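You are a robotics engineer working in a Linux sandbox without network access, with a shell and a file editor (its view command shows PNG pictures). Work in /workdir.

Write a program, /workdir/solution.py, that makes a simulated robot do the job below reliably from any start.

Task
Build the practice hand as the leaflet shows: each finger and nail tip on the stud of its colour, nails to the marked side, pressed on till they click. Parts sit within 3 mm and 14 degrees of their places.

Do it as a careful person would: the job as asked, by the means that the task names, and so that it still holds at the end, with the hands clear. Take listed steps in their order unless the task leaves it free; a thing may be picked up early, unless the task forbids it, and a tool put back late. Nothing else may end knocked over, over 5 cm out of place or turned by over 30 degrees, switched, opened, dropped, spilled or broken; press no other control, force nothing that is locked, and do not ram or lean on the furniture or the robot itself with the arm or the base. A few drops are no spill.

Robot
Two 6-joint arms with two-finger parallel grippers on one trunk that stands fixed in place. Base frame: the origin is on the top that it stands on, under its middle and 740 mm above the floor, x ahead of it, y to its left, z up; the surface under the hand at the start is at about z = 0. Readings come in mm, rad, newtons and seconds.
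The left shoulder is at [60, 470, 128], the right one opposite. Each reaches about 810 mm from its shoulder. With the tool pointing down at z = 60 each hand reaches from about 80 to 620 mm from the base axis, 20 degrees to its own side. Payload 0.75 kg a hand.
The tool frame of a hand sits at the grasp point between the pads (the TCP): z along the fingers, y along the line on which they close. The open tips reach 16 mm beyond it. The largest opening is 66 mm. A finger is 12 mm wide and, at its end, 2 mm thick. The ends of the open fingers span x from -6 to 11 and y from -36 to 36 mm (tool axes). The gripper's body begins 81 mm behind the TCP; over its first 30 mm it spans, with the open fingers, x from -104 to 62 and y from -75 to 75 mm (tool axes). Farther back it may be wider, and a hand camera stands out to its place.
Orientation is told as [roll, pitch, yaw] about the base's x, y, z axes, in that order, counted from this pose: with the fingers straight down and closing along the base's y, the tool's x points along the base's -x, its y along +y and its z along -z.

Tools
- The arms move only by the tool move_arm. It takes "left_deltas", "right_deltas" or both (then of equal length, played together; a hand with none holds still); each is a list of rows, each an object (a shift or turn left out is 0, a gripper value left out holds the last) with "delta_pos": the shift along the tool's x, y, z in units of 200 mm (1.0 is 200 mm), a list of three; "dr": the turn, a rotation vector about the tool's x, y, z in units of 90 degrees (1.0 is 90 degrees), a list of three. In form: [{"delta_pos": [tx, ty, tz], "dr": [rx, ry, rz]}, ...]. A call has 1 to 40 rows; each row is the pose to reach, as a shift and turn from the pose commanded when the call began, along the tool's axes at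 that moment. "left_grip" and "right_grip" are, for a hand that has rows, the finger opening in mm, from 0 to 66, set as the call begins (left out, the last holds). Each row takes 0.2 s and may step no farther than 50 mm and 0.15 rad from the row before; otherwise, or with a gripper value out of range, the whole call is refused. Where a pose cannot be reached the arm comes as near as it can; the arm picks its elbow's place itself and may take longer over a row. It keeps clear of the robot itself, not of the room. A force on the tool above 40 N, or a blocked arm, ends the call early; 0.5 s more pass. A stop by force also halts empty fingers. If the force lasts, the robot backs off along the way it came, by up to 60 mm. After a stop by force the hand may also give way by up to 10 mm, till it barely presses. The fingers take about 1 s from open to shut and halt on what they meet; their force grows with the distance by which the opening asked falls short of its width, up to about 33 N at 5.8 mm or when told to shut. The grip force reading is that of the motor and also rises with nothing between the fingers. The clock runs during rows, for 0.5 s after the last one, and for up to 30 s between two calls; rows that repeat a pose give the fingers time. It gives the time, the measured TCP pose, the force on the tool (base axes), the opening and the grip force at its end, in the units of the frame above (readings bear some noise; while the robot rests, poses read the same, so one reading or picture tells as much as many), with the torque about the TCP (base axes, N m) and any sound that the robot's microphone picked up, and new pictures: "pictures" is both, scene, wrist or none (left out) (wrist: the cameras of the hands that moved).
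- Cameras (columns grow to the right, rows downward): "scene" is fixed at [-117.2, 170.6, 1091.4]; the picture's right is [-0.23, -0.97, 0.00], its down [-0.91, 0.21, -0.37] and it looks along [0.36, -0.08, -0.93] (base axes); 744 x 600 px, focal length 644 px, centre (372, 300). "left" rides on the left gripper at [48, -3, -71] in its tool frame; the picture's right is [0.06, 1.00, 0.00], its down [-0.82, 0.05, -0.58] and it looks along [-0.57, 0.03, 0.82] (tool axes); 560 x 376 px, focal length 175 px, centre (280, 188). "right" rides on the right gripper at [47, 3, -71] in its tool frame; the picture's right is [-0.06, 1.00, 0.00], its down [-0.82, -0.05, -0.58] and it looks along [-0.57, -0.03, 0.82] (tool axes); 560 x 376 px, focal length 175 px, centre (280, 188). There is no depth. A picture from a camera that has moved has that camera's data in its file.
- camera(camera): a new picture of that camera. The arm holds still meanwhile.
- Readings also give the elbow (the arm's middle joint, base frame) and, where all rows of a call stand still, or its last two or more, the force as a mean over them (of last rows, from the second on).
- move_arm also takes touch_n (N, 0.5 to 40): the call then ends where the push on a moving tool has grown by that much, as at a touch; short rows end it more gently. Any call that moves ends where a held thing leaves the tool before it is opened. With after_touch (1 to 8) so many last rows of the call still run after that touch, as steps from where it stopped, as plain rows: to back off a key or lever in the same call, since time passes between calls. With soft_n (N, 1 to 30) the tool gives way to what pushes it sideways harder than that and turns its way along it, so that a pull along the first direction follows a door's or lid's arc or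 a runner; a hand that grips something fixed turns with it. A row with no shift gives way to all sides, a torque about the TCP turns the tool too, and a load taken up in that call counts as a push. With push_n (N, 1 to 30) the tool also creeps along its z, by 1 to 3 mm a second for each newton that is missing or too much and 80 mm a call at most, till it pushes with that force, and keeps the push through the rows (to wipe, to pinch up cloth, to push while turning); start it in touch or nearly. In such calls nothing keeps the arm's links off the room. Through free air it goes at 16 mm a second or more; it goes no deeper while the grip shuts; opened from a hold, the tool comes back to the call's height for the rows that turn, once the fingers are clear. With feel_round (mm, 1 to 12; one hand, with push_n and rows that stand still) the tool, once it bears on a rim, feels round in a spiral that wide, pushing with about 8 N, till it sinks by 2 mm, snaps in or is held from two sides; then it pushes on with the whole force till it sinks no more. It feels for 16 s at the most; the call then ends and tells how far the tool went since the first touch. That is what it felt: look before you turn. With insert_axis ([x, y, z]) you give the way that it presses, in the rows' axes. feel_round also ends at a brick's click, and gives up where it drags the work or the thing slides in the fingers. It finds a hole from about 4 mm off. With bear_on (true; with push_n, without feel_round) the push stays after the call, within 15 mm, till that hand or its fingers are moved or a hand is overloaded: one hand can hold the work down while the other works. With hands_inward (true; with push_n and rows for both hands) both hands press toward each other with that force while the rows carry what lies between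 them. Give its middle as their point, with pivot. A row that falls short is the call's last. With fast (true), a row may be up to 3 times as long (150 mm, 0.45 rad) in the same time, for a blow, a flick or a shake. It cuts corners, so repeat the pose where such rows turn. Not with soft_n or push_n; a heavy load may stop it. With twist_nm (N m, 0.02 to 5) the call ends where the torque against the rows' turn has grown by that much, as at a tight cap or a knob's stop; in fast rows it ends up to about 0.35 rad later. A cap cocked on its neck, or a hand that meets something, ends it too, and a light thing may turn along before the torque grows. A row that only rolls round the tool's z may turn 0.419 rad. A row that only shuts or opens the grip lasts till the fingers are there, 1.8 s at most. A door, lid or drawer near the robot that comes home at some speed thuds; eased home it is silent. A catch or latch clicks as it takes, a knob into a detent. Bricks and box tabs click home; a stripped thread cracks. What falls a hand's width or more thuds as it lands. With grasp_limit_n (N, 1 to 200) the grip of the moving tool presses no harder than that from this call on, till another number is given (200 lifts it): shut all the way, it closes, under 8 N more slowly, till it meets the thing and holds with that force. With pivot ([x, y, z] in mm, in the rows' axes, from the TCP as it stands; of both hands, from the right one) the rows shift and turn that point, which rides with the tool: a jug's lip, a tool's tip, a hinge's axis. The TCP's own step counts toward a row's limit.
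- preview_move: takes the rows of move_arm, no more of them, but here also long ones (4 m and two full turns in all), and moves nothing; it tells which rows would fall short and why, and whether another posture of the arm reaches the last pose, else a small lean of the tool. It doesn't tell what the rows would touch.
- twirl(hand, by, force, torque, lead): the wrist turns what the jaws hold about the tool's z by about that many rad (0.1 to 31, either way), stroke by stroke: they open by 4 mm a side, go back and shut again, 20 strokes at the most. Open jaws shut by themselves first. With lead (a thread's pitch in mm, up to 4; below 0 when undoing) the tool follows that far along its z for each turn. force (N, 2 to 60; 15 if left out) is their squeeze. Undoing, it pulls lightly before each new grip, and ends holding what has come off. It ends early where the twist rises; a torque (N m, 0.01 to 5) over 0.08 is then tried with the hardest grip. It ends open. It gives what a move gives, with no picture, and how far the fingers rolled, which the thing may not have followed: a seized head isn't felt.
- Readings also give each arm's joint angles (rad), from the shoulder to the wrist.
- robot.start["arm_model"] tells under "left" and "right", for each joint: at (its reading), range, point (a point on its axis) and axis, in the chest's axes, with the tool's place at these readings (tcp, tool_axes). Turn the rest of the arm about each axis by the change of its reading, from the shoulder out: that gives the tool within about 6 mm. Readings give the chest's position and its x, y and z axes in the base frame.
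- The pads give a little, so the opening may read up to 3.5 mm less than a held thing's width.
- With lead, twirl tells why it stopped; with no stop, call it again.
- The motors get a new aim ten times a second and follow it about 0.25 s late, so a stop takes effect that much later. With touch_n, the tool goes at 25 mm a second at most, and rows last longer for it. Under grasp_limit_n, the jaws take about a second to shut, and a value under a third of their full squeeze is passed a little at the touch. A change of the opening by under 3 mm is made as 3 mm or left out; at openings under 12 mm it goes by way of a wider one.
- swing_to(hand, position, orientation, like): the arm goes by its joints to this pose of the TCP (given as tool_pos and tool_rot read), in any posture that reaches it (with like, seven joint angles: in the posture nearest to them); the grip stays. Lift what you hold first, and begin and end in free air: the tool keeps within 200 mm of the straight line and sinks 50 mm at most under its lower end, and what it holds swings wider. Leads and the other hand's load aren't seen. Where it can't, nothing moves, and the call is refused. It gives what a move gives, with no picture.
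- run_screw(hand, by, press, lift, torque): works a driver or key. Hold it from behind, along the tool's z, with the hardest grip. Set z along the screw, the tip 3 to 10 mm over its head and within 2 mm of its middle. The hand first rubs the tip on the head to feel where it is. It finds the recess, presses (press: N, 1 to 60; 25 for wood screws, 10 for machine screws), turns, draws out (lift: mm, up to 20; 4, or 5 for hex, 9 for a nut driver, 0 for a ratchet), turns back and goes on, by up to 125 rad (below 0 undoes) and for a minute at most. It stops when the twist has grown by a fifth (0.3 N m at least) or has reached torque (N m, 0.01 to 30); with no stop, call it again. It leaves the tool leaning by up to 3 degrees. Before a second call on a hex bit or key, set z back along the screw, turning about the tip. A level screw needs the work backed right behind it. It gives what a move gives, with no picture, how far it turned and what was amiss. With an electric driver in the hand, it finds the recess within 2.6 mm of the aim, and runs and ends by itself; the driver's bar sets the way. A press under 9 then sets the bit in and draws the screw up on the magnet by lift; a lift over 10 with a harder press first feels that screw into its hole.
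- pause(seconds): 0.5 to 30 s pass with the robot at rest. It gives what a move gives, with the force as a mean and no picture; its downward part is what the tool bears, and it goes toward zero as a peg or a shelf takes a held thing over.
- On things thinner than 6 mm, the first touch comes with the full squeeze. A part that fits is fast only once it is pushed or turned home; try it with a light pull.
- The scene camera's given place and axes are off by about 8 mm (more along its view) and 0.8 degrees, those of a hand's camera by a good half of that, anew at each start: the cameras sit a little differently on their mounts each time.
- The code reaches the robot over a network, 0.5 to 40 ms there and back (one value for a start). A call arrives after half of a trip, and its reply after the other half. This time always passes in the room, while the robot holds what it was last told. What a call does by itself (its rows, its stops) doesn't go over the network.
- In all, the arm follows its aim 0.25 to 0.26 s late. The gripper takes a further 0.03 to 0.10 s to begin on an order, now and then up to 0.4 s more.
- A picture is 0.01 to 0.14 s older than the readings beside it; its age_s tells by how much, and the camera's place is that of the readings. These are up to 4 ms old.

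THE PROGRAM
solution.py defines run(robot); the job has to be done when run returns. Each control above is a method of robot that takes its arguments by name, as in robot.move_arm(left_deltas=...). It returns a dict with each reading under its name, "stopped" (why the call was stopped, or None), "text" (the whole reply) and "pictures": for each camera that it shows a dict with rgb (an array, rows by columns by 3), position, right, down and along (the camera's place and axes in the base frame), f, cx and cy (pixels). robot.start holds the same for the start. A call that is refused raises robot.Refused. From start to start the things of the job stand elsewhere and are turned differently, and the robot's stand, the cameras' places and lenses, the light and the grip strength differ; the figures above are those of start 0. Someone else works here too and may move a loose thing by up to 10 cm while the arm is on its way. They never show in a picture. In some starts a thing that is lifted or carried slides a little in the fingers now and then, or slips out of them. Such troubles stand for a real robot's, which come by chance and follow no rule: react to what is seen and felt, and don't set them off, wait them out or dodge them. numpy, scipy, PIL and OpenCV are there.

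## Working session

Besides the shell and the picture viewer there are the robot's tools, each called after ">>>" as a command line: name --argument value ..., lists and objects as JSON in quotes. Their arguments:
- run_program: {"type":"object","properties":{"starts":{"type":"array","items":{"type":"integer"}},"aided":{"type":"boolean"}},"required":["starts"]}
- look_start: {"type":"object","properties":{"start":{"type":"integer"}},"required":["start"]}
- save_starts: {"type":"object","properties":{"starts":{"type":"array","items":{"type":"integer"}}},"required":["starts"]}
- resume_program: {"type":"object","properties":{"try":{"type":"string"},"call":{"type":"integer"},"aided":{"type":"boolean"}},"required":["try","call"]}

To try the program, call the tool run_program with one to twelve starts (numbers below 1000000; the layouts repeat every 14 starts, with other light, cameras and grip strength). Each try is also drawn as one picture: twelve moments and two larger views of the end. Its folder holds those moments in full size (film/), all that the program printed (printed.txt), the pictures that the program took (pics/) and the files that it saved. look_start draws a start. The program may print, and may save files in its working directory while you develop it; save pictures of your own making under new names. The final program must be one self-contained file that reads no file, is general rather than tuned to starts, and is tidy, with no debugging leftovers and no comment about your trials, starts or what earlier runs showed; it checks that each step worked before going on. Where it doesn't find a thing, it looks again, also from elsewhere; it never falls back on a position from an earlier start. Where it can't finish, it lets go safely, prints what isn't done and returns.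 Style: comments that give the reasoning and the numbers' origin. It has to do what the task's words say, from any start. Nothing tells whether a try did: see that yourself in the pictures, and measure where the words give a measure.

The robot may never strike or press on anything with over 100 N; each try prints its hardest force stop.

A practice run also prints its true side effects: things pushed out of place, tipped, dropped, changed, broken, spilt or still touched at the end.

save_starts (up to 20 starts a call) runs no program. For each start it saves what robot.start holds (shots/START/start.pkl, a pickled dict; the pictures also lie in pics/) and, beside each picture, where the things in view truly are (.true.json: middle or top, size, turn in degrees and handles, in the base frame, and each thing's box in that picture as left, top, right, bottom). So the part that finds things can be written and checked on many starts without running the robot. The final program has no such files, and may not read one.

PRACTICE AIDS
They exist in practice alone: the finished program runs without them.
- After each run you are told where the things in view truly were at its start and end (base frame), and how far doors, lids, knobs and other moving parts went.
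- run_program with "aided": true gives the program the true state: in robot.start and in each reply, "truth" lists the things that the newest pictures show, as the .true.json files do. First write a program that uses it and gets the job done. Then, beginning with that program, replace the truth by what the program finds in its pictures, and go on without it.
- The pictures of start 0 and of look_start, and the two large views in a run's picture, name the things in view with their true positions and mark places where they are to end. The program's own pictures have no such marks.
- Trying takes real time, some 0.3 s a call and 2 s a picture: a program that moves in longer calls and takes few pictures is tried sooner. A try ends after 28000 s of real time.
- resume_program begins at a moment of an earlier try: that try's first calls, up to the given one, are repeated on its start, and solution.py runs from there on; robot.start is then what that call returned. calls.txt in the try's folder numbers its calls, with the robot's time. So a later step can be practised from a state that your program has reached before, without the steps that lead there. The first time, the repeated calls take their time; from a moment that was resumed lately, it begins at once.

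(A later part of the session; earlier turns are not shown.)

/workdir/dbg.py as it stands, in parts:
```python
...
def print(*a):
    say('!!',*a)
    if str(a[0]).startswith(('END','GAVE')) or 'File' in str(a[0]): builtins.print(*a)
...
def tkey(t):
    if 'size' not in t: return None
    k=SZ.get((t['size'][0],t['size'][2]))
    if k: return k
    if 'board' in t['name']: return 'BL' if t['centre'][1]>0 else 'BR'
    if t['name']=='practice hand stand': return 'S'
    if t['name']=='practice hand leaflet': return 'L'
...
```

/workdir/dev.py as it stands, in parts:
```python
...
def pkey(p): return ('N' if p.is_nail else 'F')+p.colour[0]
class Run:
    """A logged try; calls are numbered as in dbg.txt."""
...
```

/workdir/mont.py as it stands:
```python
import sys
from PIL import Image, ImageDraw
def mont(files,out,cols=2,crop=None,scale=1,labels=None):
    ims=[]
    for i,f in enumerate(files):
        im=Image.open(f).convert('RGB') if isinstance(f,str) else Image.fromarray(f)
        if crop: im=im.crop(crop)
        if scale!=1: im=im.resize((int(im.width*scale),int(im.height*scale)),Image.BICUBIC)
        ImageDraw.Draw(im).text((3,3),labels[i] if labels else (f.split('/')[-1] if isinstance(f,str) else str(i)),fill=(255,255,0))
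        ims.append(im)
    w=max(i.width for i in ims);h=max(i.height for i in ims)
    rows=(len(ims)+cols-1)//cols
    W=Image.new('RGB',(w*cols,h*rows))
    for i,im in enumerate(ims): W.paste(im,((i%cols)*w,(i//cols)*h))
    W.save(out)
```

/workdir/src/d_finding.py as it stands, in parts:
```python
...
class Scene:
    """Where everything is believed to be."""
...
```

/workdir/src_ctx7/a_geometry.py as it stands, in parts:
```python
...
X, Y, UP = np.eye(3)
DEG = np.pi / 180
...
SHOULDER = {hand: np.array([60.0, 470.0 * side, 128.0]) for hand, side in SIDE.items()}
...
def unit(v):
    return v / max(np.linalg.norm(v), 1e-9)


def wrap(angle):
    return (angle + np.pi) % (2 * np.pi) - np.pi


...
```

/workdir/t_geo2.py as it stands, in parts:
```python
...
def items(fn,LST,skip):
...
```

```bash
cd /workdir; export OMP_NUM_THREADS=1; cat > t_drift.py <<'EOF'
from dev import *
import re
acc=collections.defaultdict(list)
for name in sys.argv[1:]:
    r=Run(name); kind={}; w='0'
    for l in open(r.d+'/dbg.txt'):
        a=l.split()
        if len(a)<2 or not a[0][1:].isdigit(): continue
        n=int(a[0][1:])
        if a[1]=='wiggle': w=a[2]
        elif a[1] in('above','touch'): kind[n]=a[1]
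        elif a[1]=='step': kind[n]='step'+w
        elif a[1]=='pushed': kind[n]='push'
    prev=None
    for k in range(2,len(r.L)+1):
        o=r.o(k); T={tkey(t):t for t in o.get('truth') or []}
        if 'S' not in T or not o['tag'].startswith('mount'): prev=None; continue
        key=o['tag'].split()[1]; p=[p for p in Scene().parts if pkey(p)==key][0]
        c=np.array(T['S']['centre']); z=T[key]['centre'][2]-p.middle[2]-p.seat[2,3] if key in T else 99
        if prev is not None:
            inw=unit((SHOULDER[o['hand']]-c)*[1,1,0]); d=c-prev[0]
            kd=kind.get(k) or ('lift' if kind.get(k-1,'').startswith(('step','touch')) else 'relax' if kind.get(k-1)=='push' else 'other')
            F=np.array(o[o['hand']+'_force'])
            acc[kd+(' in' if min(z,prev[1])<7 else ' on')].append([d@inw,d@np.cross(UP,inw),wrap((T['S']['yaw']-prev[2])*DEG)/DEG,T[key]['tilt']-prev[3] if key in T else 0,F@inw,F[2]])
        prev=(c,z,T['S']['yaw'],T[key]['tilt'] if key in T else 0)
for k,L in sorted(acc.items()): L=np.array(L); print('%-10s n %4d  inward %.2f tang %.2f |yaw| %.2f dtilt %.2f  Fin %.1f Fz %.1f sd %.1f'%(k,len(L),*L[:,:2].mean(0),abs(L[:,2]).mean(),*L[:,3:].mean(0),L[:,5].std()))
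EOF
python3 t_drift.py 021_start{26,28,31,34,37}; python3 t_peck.py 021_start31 021_start37 | grep -v "^  S" | cut -c1-170
```

```text
above on   n  262  inward -0.00 tang 0.00 |yaw| 0.00 dtilt -0.08  Fin 0.1 Fz -0.3 sd 1.4
lift in    n  107  inward 0.49 tang 0.03 |yaw| 0.39 dtilt 0.04  Fin 0.1 Fz -2.8 sd 1.4
lift on    n  135  inward 0.00 tang -0.01 |yaw| 0.00 dtilt 0.05  Fin 0.9 Fz -2.2 sd 1.1
other in   n   71  inward 0.03 tang -0.02 |yaw| 0.03 dtilt 1.04  Fin -1.1 Fz -0.2 sd 2.2
other on   n  544  inward -0.01 tang 0.00 |yaw| 0.00 dtilt -0.06  Fin 0.9 Fz -0.4 sd 1.6
push in    n   19  inward 0.05 tang -0.02 |yaw| 0.00 dtilt -1.79  Fin -3.7 Fz 17.2 sd 2.0
relax in   n   16  inward 0.00 tang 0.00 |yaw| 0.00 dtilt -0.19  Fin -0.1 Fz -1.8 sd 2.7
step0 in   n  150  inward 0.02 tang 0.01 |yaw| 0.01 dtilt 0.17  Fin -2.3 Fz 4.1 sd 2.5
step0 on   n  188  inward 0.00 tang 0.01 |yaw| 0.00 dtilt 0.04  Fin -0.9 Fz 8.2 sd 2.0
step1 in   n   34  inward 0.03 tang -0.01 |yaw| 0.00 dtilt 0.21  Fin -0.9 Fz 3.6 sd 3.1
step1 on   n  159  inward 0.01 tang -0.01 |yaw| 0.00 dtilt 0.00  Fin -1.0 Fz 8.9 sd 1.8
step2 in   n   17  inward 0.01 tang 0.06 |yaw| 0.06 dtilt 0.41  Fin -1.5 Fz 5.7 sd 3.3
step2 on   n  149  inward 0.01 tang 0.01 |yaw| 0.00 dtilt 0.31  Fin -1.0 Fz 9.1 sd 2.0
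step3 in   n   18  inward 0.11 tang -0.03 |yaw| 0.06 dtilt -0.17  Fin -1.5 Fz 5.4 sd 3.8
step3 on   n  140  inward 0.01 tang -0.00 |yaw| 0.00 dtilt -0.04  Fin -1.3 Fz 9.1 sd 1.7
touch in   n   17  inward 0.00 tang 0.00 |yaw| 0.00 dtilt 0.18  Fin -2.1 Fz 2.3 sd 0.9
touch on   n  245  inward -0.01 tang 0.00 |yaw| 0.00 dtilt 0.03  Fin -2.4 Fz 8.3 sd 3.3
31 #66 == mount Fy
  A(0.0,0.0) #75 ab 0.1,-0.1,13.1 t1y-2 > 0.5,1.7,9.7 T0.7,2.5,10.0 -9.7/10t0y-2 o9.7/10t0y-2 t4.1/4t1y4 -1.1/1t1y4 FOUND
  A(0.0,0.0) #133 ab -0.6,0.1,13.5 t6y-6 > 0.6,0.7,9.0 T5.8,3.5,10.0 -9.0/10t6y-6 o8.9/10t6y-6 t8.9/10t6y0 u9.0/10t6y-13
  A(0.0,0.8) #142 ab 0.6,-0.1,13.6 t6y-6 > -1.0,-1.5,7.8 T4.3,1.8,9.0 -3.1/4t7y-6 P16 t3y-4 SNAP P22 t0y-4
    #149 MOUNTED Fy TRUE [-0. -0.4 0. ] tilt 0 yaw -4 real t=433
31 #168 == mount Fg
  A(-0.4,0.4) #175 ab -0.7,0.2,13.2 t0y-4 > -0.7,-0.2,5.9 T-0.9,0.2,5.5 -1.4/2t1y-4 FOUND
  A(0.0,0.0) #224 ab -0.3,0.3,12.7 t3y-2 > -0.1,0.4,5.6 T1.3,-0.0,5.5 -0.9/2t3y-2 SNAP P16 t0y-2
    #230 MOUNTED Fg TRUE [0.1 0.6 0.5] tilt 0 yaw -2 real t=607
31 #247 == mount Fp
  A(-0.4,0.8) #257 ab 0.2,0.3,13.0 t0y0 > 0.3,-0.6,6.3 T-0.1,-0.5,6.0 -2.0/1t0y0 FOUND
  A(0.0,0.0) #318 ab 0.2,-0.3,12.2 t1y4 > 0.9,0.6,11.8 T-0.3,4.8,10.0 -11.7/10t2y4 o11.7/10t1y4 t11.5/10t1y9 u11.6/10t2y-4
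  A(0.4,0.0) #327 ab 0.5,0.2,13.2 t1y4 > 0.5,0.2,11.4 T-0.3,4.8,10.0 -11.5/10t1y4 o11.5/10t1y4 t11.4/10t1y9 u11.4/10t1y-4
  A(0.8,-0.8) #339 ab 0.4,-0.8,14.2 t1y4 > 1.8,0.1,11.2 T1.6,5.5,10.0 -11.1/10t0y4 o11.1/10t0y4 t11.0/10t1y9 u11.2/10t0y-2
  A(1.2,0.4) #346 ab 0.6,0.2,13.3 t1y4 > 0.0,1.5,11.2 T-1.0,6.6,10.0 -11.3/10t1y4 o11.3/10t0y4 t11.3/10t1y9 u11.2/10t1y-2
  A(-1.6,-0.4) #354 ab 0.1,0.3,13.5 t1y4 > 1.0,0.7,10.9 T1.4,3.3,10.0 -10.9/10t0y4 o10.9/10t0y4 t11.0/10t1y11 u11.2/10t0y-2
  A(-0.4,1.6) #363 ab -0.2,0.6,12.7 t1y4 > -0.1,0.8,11.0 T-2.1,4.0,10.0 -11.0/10t0y4 o10.9/10t0y4 t10.9/10t1y11 u11.1/10t1y-2
  A(1.2,-1.2) #372 ab 0.3,0.2,13.0 t1y4 > 0.9,0.9,11.1 T1.2,6.5,10.0 -11.1/10t0y4 o11.1/10t0y4 t10.6/10t1y11 u10.9/10t0y-2
  A(-1.6,0.8) #379 ab 0.2,-0.1,12.3 t1y4 > 1.1,-0.1,10.8 T0.8,2.0,10.0 -10.8/10t1y4 o10.7/10t0y4 t4.6/4t1y11 -2.9/2t1y11 P16 t1y9 P22 t0y9
    #387 !! The purple finger: it did not click home.
    #389 slip taken over
31 #405 == mount Fp
  A(-0.8,0.8) #419 ab -1.3,-0.4,12.1 t0y0 > 0.2,-0.1,5.6 T-0.3,-0.6,3.0 -3.7/1t0y2 FOUND
  A(0.0,0.0) #475 ab 0.5,-0.2,13.6 t1y4 > 0.4,-0.4,12.2 T-0.2,3.1,10.0 -12.2/10t0y4 o12.2/10t0y4 t12.1/10t1y11 u12.2/10t1y-2
  A(0.8,0.0) #483 ab -0.4,0.3,12.9 t1y4 > 0.5,0.3,11.9 T-1.0,4.9,10.0 -11.9/10t0y4 o11.9/10t0y4 t12.1/10t1y11 u12.0/10t0y-2
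  A(0.8,-0.8) #493 ab 0.4,-0.4,12.0 t1y4 > 1.4,0.3,12.1 T1.2,4.8,10.0 -12.1/10t1y4 o12.1/10t1y4 t12.1/10t1y11 u12.2/10t0y-2
  A(1.2,0.0) #500 ab -0.3,0.5,12.3 t1y4 > 0.5,1.3,11.9 T-0.5,6.2,10.0 -11.9/10t0y4 o11.9/10t0y4 t11.9/10t1y11 u11.9/10t0y-2
  A(0.4,1.6) #509 ab 0.1,0.1,12.0 t1y4 > 0.2,0.0,11.9 T-2.4,3.2,10.0 -12.0/10t0y4 o12.0/10t0y4 t12.0/10t1y11 u11.9/10t1y-2
  A(1.2,1.2) #516 ab -0.4,0.3,12.0 t1y4 > -0.0,1.5,12.0 T-2.3,5.4,10.0 -12.0/10t0y4 o12.0/10t0y4 t11.9/10t1y11 u11.9/10t1y-2
  A(0.8,-1.2) #523 ab -0.2,0.4,12.2 t1y4 > 0.5,0.9,11.9 T0.8,5.7,10.0 -11.9/10t0y4 o11.9/10t0y4 t11.9/10t1y11 u11.8/10t0y-2
  A(-2.0,-0.4) #532 ab -0.3,-0.6,13.2 t1y4 > 0.2,-0.1,11.1 T0.2,2.2,9.0 -4.6/3t1y4 -2.9/1t1y4 SNAP P16 t0y4
    #539 MOUNTED Fp TRUE [ 0.1 -0.1 0. ] tilt 0 yaw 4 real t=1408
    #543 !! END calls 543 real 1421 cpu 54 mounted 3 failures 1
37 #68 == mount Fr
  A(0.0,0.0) #76 ab -0.1,0.1,12.6 t0y-4 > 0.7,-1.3,10.9 T1.6,-0.9,9.0 -6.6/5t1y-2 -3.3/2t1y-2 FOUND
  A(0.0,0.0) #139 ab -0.4,0.1,13.4 t1y-2 > 0.2,-1.3,11.3 T1.8,-3.8,10.0 -11.3/10t0y0 o11.3/10t0y0 t11.2/10t1y6 u11.2/10t1y-8
  A(0.0,-0.8) #146 ab 0.5,-0.0,13.7 t1y0 > 0.6,-1.5,11.3 T2.0,-4.8,10.0 -11.3/10t0y0 o11.2/10t0y0 t11.2/10t0y4 u11.1/10t1y-8
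  A(1.2,0.0) #156 ab 0.0,0.5,13.5 t1y0 > 0.3,-0.1,11.2 T2.6,-2.7,10.0 -11.2/10t0y0 o11.1/10t0y0 t9.4/8t1y6 u4.4/3t2y-6 -2.7/1t2y-6 SNAP P16 t1y-6
    #166 MOUNTED Fr TRUE [ 0. -0. 0.] tilt 0 yaw -8 real t=461
37 #186 == mount Fy
  A(0.0,0.8) #193 ab 0.1,-0.6,13.2 t0y-2 > -1.0,-0.5,8.6 T1.2,-0.6,8.0 -5.3/5t0y-2 -2.4/2t1y-2 FOUND
  A(0.0,0.0) #245 ab 0.2,-0.1,13.9 t1y2 > 0.1,0.6,10.2 T3.2,-1.9,10.0 -10.2/10t1y2 o10.2/10t1y2 t10.5/10t1y9 u10.2/10t1y-4
  A(0.0,-0.4) #253 ab -0.1,0.3,12.2 t1y2 > -0.2,0.2,10.5 T3.5,-2.9,10.0 -10.5/10t1y2 o10.5/10t1y2 t10.4/10t1y9 u10.1/10t1y-4
  A(0.0,-0.8) #265 ab 0.1,-0.1,12.1 t1y2 > -0.4,-0.9,10.3 T3.7,-3.9,10.0 -10.3/10t1y2 o10.3/10t1y2 t10.1/10t1y9 u10.3/10t1y-4
  A(0.8,-0.8) #272 ab 0.3,0.3,14.0 t1y2 > 1.0,-0.8,10.3 T5.7,-3.4,10.0 -10.3/10t1y2 o10.3/10t1y2 t10.2/10t1y8 u10.2/10t1y-4
  A(-0.4,-1.2) #282 ab 0.1,0.4,13.8 t1y2 > 0.5,-0.3,10.4 T3.7,-3.9,10.0 -10.4/10t1y2 o10.4/10t1y2 t10.4/10t1y9 u10.2/10t2y-4
  A(-0.4,-1.6) #291 ab -0.2,0.8,12.8 t1y2 > 0.3,-1.2,10.4 T3.0,-5.1,10.0 -10.4/10t1y2 o10.4/10t1y2 t10.5/10t1y8 u10.2/10t2y-4
  A(0.8,-1.6) #299 ab 0.3,0.0,13.2 t1y2 > -0.5,-0.8,10.2 T4.0,-4.8,10.0 -10.2/10t1y2 o10.2/10t1y2 t10.3/10t1y8 u10.1/10t2y-4
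  A(2.0,0.8) #306 ab -0.1,-0.1,13.3 t1y2 > 0.2,0.0,10.4 T5.2,-1.4,10.0 -10.4/10t1y2 o10.4/10t1y2 t10.2/10t1y9 u10.3/10t2y-4
  A(-2.0,0.4) #313 ab 0.7,-0.1,13.4 t1y2 > 0.6,-0.0,10.3 T2.5,-3.1,10.0 -10.3/10t1y2 o10.3/10t1y2 t8.7/8t1y9 u2.8/2t3y-4 SNAP P16 t1y-4
    #322 MOUNTED Fy TRUE [0.6 0.5 0. ] tilt 0 yaw -4 real t=840
37 #341 == mount Fg
  A(-1.2,0.8) #352 ab -0.0,-0.1,13.1 t1y0 > -0.1,-0.1,11.2 T-2.0,1.5,10.5 -11.2/10t0y0 o11.2/10t1y0 t11.2/10t1y6 u11.1/10t0y-8
  A(-1.2,0.4) #359 ab 0.4,-0.1,13.6 t1y0 > 1.5,-0.7,9.4 T-0.8,0.7,8.5 -4.5/4t1y0 -2.3/2t1y0 FOUND
  A(0.0,0.0) #411 ab 0.1,0.5,13.5 t0y0 > -0.7,0.4,6.3 T0.4,0.0,5.5 -3.1/2t0y0 SNAP P16 t0y0
    #417 MOUNTED Fg TRUE [0.4 0. 0.5] tilt 0 yaw 0 real t=1087
37 #432 == mount Fb
  A(-0.4,0.4) #439 ab 0.4,0.1,13.1 t0y0 > 0.7,-0.5,7.3 T-0.1,0.5,6.0 -3.6/2t0y0 FOUND
  A(0.0,0.0) #495 ab -0.0,0.2,12.8 t1y-2 > 0.7,-1.0,10.8 T-0.6,-2.3,10.0 -10.8/10t0y-2 o10.8/10t1y-2 t9.2/8t1y4 u2.8/2t1y-9 SNAP P16 t0y-9
    #504 MOUNTED Fb TRUE [-0.1 -0.2 0. ] tilt 0 yaw -9 real t=1305
    #508 !! END calls 508 real 1318 cpu 52 mounted 4 failures 0
```

```bash
cd /workdir && ls && wc -l src/*.py
```

```text
__pycache__
build.sh
cache_cal0.pkl
cache_cal006_1.pkl
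cache_cal006_4.pkl
cache_cal006_6.pkl
cache_cal006_7.pkl
cache_cal015_0.pkl
cache_cal015_1.pkl
cache_cal015_11.pkl
cache_cal015_12.pkl
cache_cal015_13.pkl
cache_cal015_2.pkl
cache_cal015_3.pkl
cache_cal015_5.pkl
cache_cal015_8.pkl
cache_cal015_9.pkl
cache_cal1.pkl
cache_cal2.pkl
cache_cal3.pkl
cache_cal4.pkl
cache_cal5.pkl
cache_cal6.pkl
cache_cal7.pkl
cache_e2.pkl
cache_parts0.pkl
cache_parts1.pkl
cache_parts11.pkl
cache_parts12.pkl
cache_parts13.pkl
cache_parts2.pkl
cache_parts3.pkl
cache_parts5.pkl
cache_parts8.pkl
cache_parts9.pkl
cache_sc015_0.pkl
cache_sc015_1.pkl
cache_sc015_11.pkl
cache_sc015_12.pkl
cache_sc015_13.pkl
cache_sc015_2.pkl
cache_sc015_3.pkl
cache_sc015_5.pkl
cache_sc015_8.pkl
cache_sc015_9.pkl
cal0.py
cal1.pkl
cal1.py
cal2.py
cal3.py
cal_s0.py
calx.txt
dbg.py
dev.py
ed.py
exp
fr.npy
fr2.npz
fr5.npy
kin.py
layouts.pkl
lint.py
mkcache.py
mklay.py
mkres.py
mont.py
pics
plot.py
runs
shots
show.py
solution.py
src
src_ctx6
src_ctx7
start0
t_apex.py
t_b.py
t_c2.py
t_c3.py
t_cal.py
t_calls.py
t_col.py
t_cr.py
t_crease.py
t_drift.py
t_e1.py
t_e2.py
t_e3.py
t_e4.py
t_e5.py
t_e6.py
t_e7.py
t_f2.py
t_fake.py
t_far.py
t_find.py
t_fr.py
t_fr2.py
t_fr3.py
t_fr4.py
t_fr5.py
t_fr6.py
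t_geo.py
t_geo2.py
t_h.py
t_h2.py
t_h3.py
t_h4.py
t_h5.py
t_i.py
t_insp.py
t_j.py
t_map.py
t_miss.py
t_miss2.py
t_moved.py
t_peck.py
t_plan.py
t_pr2.py
t_press.py
t_prev.py
t_reach.py
t_show.py
t_spin.py
t_st.py
t_st2.py
t_trk.py
t_w.py
t_y.py
v
x_peck.py
xlib.py
zoom.py
   139 src/a_geometry.py
   275 src/b_view.py
   234 src/c_shapes.py
   343 src/d_finding.py
   180 src/e_room.py
   215 src/f_arm.py
   183 src/g_looking.py
   230 src/h_planning.py
   319 src/i_building.py
  2118 total
```

```bash
cd /workdir && cat src/i_building.py
```

```text
# --------------------------------------------------------------------------------------
# Building
# --------------------------------------------------------------------------------------

# A socket takes its stud from about 1 mm off, which is also how well the stud is seen.
# So it is felt for, at the likeliest of these offsets from where it was seen.
OFFSETS = np.stack(combinations(np.arange(-4.8, 5, 0.4), np.arange(-4.8, 5, 0.4), [0.0]), 1)
TOUCHES = 12
LIGHT_PUSH, PUSHES = 4.5, (16, 22, 28)  # N; a part on a stud's edge swivels in the jaws from about 8
ROUNDS = 12  # looks at a part before it is put off; one that lies in a corner takes four
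TIGHT = 7.0  # a grasp that costs more than this grazes something


def bell(offsets, width):
    return np.exp(-0.5 * (offsets ** 2).sum(-1) / width ** 2)


class Builder(Lookout):

    def __init__(self, robot):
        super().__init__(robot)
        self.taken = (None, None)  # the part that was picked up last, and from where

    def build(self):
        """Mounts the parts in the leaflet's order. One that was put off is tried once more."""
        for part in 2 * self.scene.parts:
            if pkey(part) not in G.get('only', pkey(part)): continue  #dbg
            for _ in range(ROUNDS):
                if part.mounted or part.is_nail and not self.finger_for(part).mounted:
                    break
                if self.scene.stand is not None: snapshot(self, 'inspect', part)  #dbg
                try:
                    self.inspect(part)
                    self.advance(part)
                except (Setback, ValueError, cv2.error) as setback:
                    if not isinstance(setback, Setback): say(traceback.format_exc())  #dbg
                    print(f"The {part.name}: {setback}.")
                    part.failures += 1
                    give_up(self)  #dbg
                    self.recover()
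        self.park()

    def finger_for(self, nail):
        return next(part for part in self.scene.parts if part.colour == nail.colour)

    def advance(self, part):
        """Takes a part one step on: out of a corner, onto its foot, or onto its stud."""
        planner = Planner(self.scene, part, self.arms.values())
        if part.upright() and (plan := planner.for_seat()):
            self.pick(plan, part)
            return self.mount(plan.arm, part)
        after = planner.for_seat(here=False)
        if after is None:
            raise Setback("its stud is out of reach")
        if self.move(planner, after):
            return
        # It may be a neighbour that is in the way; failing that, the board goes farther off.
        middle = place(part.pose, part.middle)
        gaps = {other: np.linalg.norm(place(other.pose, other.middle) - middle) for other in self.scene.loose()}
        for other in sorted(gaps, key=gaps.get)[1:]:
            if gaps[other] < 85 and self.move(Planner(self.scene, other, self.arms.values())):
                return
        if not (slide := planner.for_board()):
            raise Setback("there is no way to take hold of it")
        self.slide_board(slide)

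    def move(self, planner, after=None):
        """Puts a part in a free place, or slides the board off it. False if neither helps."""
        part, (plan, upright) = planner.part, planner.for_moving()
        say('move', pkey(part), plan and round(plan.cost, 1), upright)  #dbg
        if (plan is None or plan.cost > TIGHT) and (slide := planner.for_board()):
            eased = copy.copy(self.scene)
            eased.boards = {**eased.boards, slide.side: slide.board}
            better, _ = Planner(eased, part, self.arms.values()).for_moving()
            say('eased', better and round(better.cost, 1))  #dbg
            if better and (plan is None or better.cost < plan.cost - 2):
                self.slide_board(slide)
                return True
        if plan:
            self.pick(plan, part)
            self.set_down(plan.arm, part, upright, after if upright else None)
        return plan is not None

    def slide_board(self, slide):
        """Slides a board with the shut fingertips, and looks where things have ended up."""
        scene, arm = self.scene, self.use(slide.arm.hand)
        TAG[0] = 'slide'; say('slide', place(slide.start, PINCH), place(slide.end, PINCH))  #dbg
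        arm.travel(shifted(slide.start, 30 * UP), Room(scene), 0)
        arm.line(shifted(slide.start, 15 * UP))
        arm.settle(shifted(slide.start, 15 * UP))
        arm.line(slide.start, step=4)
        say('in', place(arm.tool, PINCH) - place(slide.start, PINCH), arm.reply[arm.hand + '_force'])  #dbg
        arm.line(slide.end, step=5)
        say('slid', place(arm.tool, PINCH) - place(slide.end, PINCH), arm.reply[arm.hand + '_force'])  #dbg
        arm.line(shifted(blend(slide.end, slide.start, 0.3), 30 * UP))
        riding = slide.board @ inverse(scene.boards[slide.side])
        near = [part for part in scene.loose() if part.pose[1, 3] * SIDE[slide.side] > 0]
        for part in near:
            if scene.beyond_boards(place(part.pose, part.middle)) < 0:
                part.pose = riding @ part.pose
        scene.boards[slide.side] = slide.board
        views = self.low_views(slide.side)
        scene.fit_boards(views, 40)
        for part in near:
            fit = scene.fit_part(part, views, part.pose, spread=8.0)
            part.pose = fit.pose if fit.score > FAINT else part.pose
        tell_board(self, slide)  #dbg

    def go_down(self, plan, part):
        """Brings the open jaws down round a part, by a last look from just above it."""
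        arm, rise = self.use(plan.arm.hand), headroom(part, part.upright())
        tell_plan(plan, part)  #dbg
        arm.travel(withdrawn(part.pose @ plan.grasp, rise), Room(self.scene), plan.opening)
        fit = self.scene.fit_level(part, arm.look())
        moved = np.linalg.norm(place(fit.pose, part.middle) - place(part.pose, part.middle))
        say('hover', round(fit.score, 2), place(fit.pose, part.middle) - place(part.pose, part.middle))  #dbg
        if fit.score < FAINT or moved > 5:
            raise Setback("it is not where it was")
        part.pose = fit.pose
        tell_part(self, part, 'hover')  #dbg
        tool = part.pose @ plan.grasp
        arm.line(withdrawn(tool, rise - 10))
        arm.settle(withdrawn(tool, rise - 10))
        return arm, tool

    def pick(self, plan, part):
        TAG[0] = 'pick ' + pkey(part)  #dbg
        arm, tool = self.go_down(plan, part)
        arm.line(tool, step=8)
        say('down', place(arm.tool, PINCH) - place(tool, PINCH), arm.reply[arm.hand + '_force'])  #dbg
        if np.linalg.norm(place(arm.tool, PINCH) - place(tool, PINCH)) > 6:
            raise Setback("the jaws did not get down round it")
        arm.settle(tool)
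        say('at grasp', place(arm.tool, PINCH) - place(tool, PINCH), arm.reply[arm.hand + '_force'])  #dbg
        # The pads give by about 2 mm. End to end, they may meet a nail tip's dome or its point.
        if endwise(plan.grasp):
            arm.grip(0, squeeze=10)
            least, most, middle = part.length - (18 if part.is_nail else 5), part.length + 2, part.middle
        else:
            arm.grip(0)
            least, most, middle = 2 * part.radius - 5.5, 2 * part.radius + 1, place(plan.grasp, PINCH)[2] * UP
        say('width', arm.opening, least, most)  #dbg
        if not least < arm.opening < most:
            raise Setback(f"the jaws shut to {arm.opening:.0f} mm, not on it")
        # The jaws have set the part midway between them, and square to them.
        held = inverse(arm.tool) @ part.pose
        middle, square = place(held, middle), turn(np.cross(held[:3, 2], plan.grasp[2, :3]) * [1, 0, 1])
        rise, part.pose, self.taken = headroom(part, part.upright()), None, (part, part.pose)
        arm.hold(part, pose(middle * [1, 0, 1], square) @ pose(-middle) @ held)
        arm.line(withdrawn(arm.tool, max(rise, 40)))

    def look_in_hand(self, arm, part, doubt=0.0):
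        """A picture that tells how the held part sits; the part is then blanked out of it.
        A slip by less than doubt (mm, or twice as many degrees) is put down to the picture."""
        view = arm.look()
        fit = fit_held(part, view, arm.held)
        tell_held(self, arm, part, fit)  #dbg
        if arm.opening < part.radius:
            raise Setback("it has slipped out")
        slip = inverse(arm.held) @ fit.pose
        if fit.score > FAINT and max(np.linalg.norm(slip[:3, 3]), np.linalg.norm(turn_vector(slip)) / (2 * DEG)) > doubt:
            say('slip taken over')  #dbg
            arm.hold(part, fit.pose)
        hide(view, place(view.tool @ arm.held, part.shape.corners))
        return view

    def set_down(self, arm, part, upright, after=None):
        TAG[0] = 'set ' + pkey(part)  #dbg
        target = Planner(self.scene, part).resting_place(arm, upright, after)
        if target is None:
            raise Setback("there is no place to set it down")
        self.lower(arm, part, target)

    def lower(self, arm, part, target):
        upright = part.upright(target)
        say('target', target[:3, 3])  #dbg
        arm.travel(shifted(target @ inverse(arm.held), 30 * UP), Room(self.scene))
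        if upright:
            self.look_in_hand(arm, part)
        tool = target @ inverse(arm.held)
        arm.line(shifted(tool, 5 * UP))
        arm.settle(shifted(tool, 5 * UP), arm.held[:3, 3])
        # The arm is soft: aimed a little too deep, it sets the part down with a few newtons.
        arm.line(shifted(tool, -1.5 * UP), step=3)
        say('down', place(arm.tool, arm.held[:3, 3]) - target[:3, 3], arm.reply[arm.hand + '_force'])  #dbg
        arm.release(arm.opening + 16)
        part.pose = target
        arm.line(withdrawn(arm.tool, headroom(part, upright)))

    def mount(self, arm, part):
        """Carries the held part to its stud and presses it on."""
        snapshot(self, 'mount', part)  #dbg
        arm.clicked, seat = False, self.sight_seat(arm, part)
        self.feel_for_stud(arm, part, seat)
        self.press(arm, part, seat)
        part.mounted = True
        arm.release(2 * part.radius + RELEASE_GAP)
        arm.line(withdrawn(arm.tool, part.length + 10))
        tell_mounted(self, arm, part)  #dbg
        self.view_stand(arm)

    def view_stand(self, arm):
        """Fits the stand anew with an empty hand, which hides nothing of the row of studs."""
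        scene = self.scene
        broadside = bearing(scene.stand[:3, 1]) + np.array([0, np.pi])
        view = self.look_at(arm, place(scene.stand, [-14, 0, 125]), 170, 30 * DEG, broadside)
        fit = scene.fit_stand([view], scene.stand)
        tell_stand(self, fit, 'overview')  #dbg
        if fit.score < FAINT:
            self.lost_track = True
        else:
            scene.stand = fit.pose

    def sight_seat(self, arm, part):
        """The seat's pose, seen from either side of the row so that the held part hides little."""
        scene, views = self.scene, []
        for side in (30, -30):
            home, room = scene.stand @ part.seat @ inverse(arm.held), Room(scene)
            height, share, back = combinations(np.arange(35, 130, 10), (1, 0.6, 0.3), (0, 15, 30))
            inward = heading(bearing(SHOULDER[arm.hand] - home[:3, 3]))
            tools = shifted(np.array([home] * len(height)), np.outer(height, UP)
                            + np.outer(side * share, home[:3, 1]) + np.outer(back, inward))
            joints = arm.calibration.joints(tools)
            best, _ = cheapest(height / 30 + 4 * (1 - share) + back / 15 + strain(joints),
                               lambda i: room.arm_crowding(arm.calibration, joints[i], arm.opening, arm.load, 6))
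            if best is not None:
                arm.travel(tools[best], room)
                views.append(self.look_in_hand(arm, part, doubt=2.5))
        fit = scene.fit_stand(views, scene.stand, swing=0.004) if views else Fit(None, 0.0, -1.0)
        tell_stand(self, fit)  #dbg
        if fit.score < FAINT:
            self.lost_track = True
            raise Setback("the stand is not where it was")
        scene.stand = fit.pose
        seat = scene.fit_seat(part, views)
        say('seat', (inverse(scene.stand @ part.seat) @ seat)[:3, 3])  #dbg
        return seat

    def feel_for_stud(self, arm, part, seat):
        """Touches down with the held part till it goes on. Each miss lowers the odds round it."""
        joints = arm.calibration.joints(seat @ inverse(arm.held))[None]
        if not np.isfinite(joints).all() or Room(self.scene, part).arm_crowding(arm.calibration, joints, arm.opening) > 2.5:
            raise Setback("the hand has no room at its stud")
        odds, chances = bell(OFFSETS - arm.misaim, 1.4), bell(OFFSETS[:, None] - OFFSETS, 0.9)
        for _ in range(TOUCHES):
            say('aim', OFFSETS[np.argmax(chances @ odds)])  #dbg
            on = self.slip_on(arm, part, shifted(seat, OFFSETS[np.argmax(chances @ odds)]))
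            reached = (arm.tool @ arm.held - seat)[:3, 3] * [1, 1, 0]
            if on:
                arm.misaim = (arm.misaim + reached) / 2
                return
            odds *= 1 - 0.8 * bell(OFFSETS - reached, 1.0)
        raise Setback("it does not go onto its stud")

    def slip_on(self, arm, part, seat):
        """Lowers the held part onto its stud with a few newtons. True if it went on."""
        home, foot = seat @ inverse(arm.held), arm.held[:3, 3]
        above = shifted(home, (STUD_HEIGHT + 3) * UP)

        def height():
            return place(arm.tool, foot)[2] - seat[2, 3]

        arm.line(shifted(arm.tool, max(STUD_HEIGHT + 3 - height(), 0) * UP))
        if height() > STUD_HEIGHT + 11:
            over = shifted(home, height() * UP)
            arm.line(over)
            arm.settle(over, foot, 2)
        arm.line(above, step=8)
        arm.settle(above, foot)
        tell_seat(self, arm, part, seat, 'above')  #dbg
        arm.line(shifted(home, 6 * UP))
        tell_seat(self, arm, part, seat, 'touch')  #dbg
        # The chamfers are too rough to guide it by themselves; stirred and twisted, they do.
        wiggles, sinking = [(1.5, 0), (1.5, 7 * DEG), (1.5, -14 * DEG)], True
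        while height() > 4 and (sinking or wiggles):
            before = height()
            say('wiggle', 0 if sinking else 4 - len(wiggles))  #dbg
            arm.bear_down(foot, LIGHT_PUSH, *(() if sinking else wiggles.pop(0)))
            tell_seat(self, arm, part, seat, 'step')  #dbg
            sinking = height() < min(before - 1.2, STUD_HEIGHT - 2)
        return height() < 5

    def press(self, arm, part, seat):
        """Pushes a part that is on its stud home, till it clicks."""
        foot = arm.held[:3, 3]
        for force in PUSHES:
            # A hand that gets far from the seat is slipping along the part, or off it.
            if not arm.clicked and np.linalg.norm(place(arm.tool, foot) - seat[:3, 3]) < 7:
                arm.bear_down(foot, force)
                tell_seat(self, arm, part, seat, 'pushed %d' % force)  #dbg
        arm.bear_down(foot, 0)
        if not arm.clicked:
            raise Setback("it did not click home")

    def recover(self):
        """After a setback the hand sets down what it still holds, and backs away."""
        TAG[0] = 'recover'  #dbg
        arm, (part, origin) = self.arms[self.busy or "left"], self.taken
        ways = [lambda: self.set_down(arm, part, True), lambda: self.set_down(arm, part, False),
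                lambda: self.lower(arm, part, origin)]
        for way in ways:
            if arm.held is not None and arm.opening > part.radius:
                try:
                    arm.take_aim()
                    return way()
                except Setback as setback:
                    print(f"While setting the {part.name} down: {setback}.")
        try:
            arm.take_aim()
            if arm.opening > 5:  # shut fingertips may be in a hole
                arm.release(arm.opening + 8)
            arm.held, arm.load = None, arm.load[:0]
            arm.line(withdrawn(arm.tool, 40))
        except Setback as setback:
            print(f"While backing away: {setback}.")


def run(robot):
    Builder(robot).build()
```

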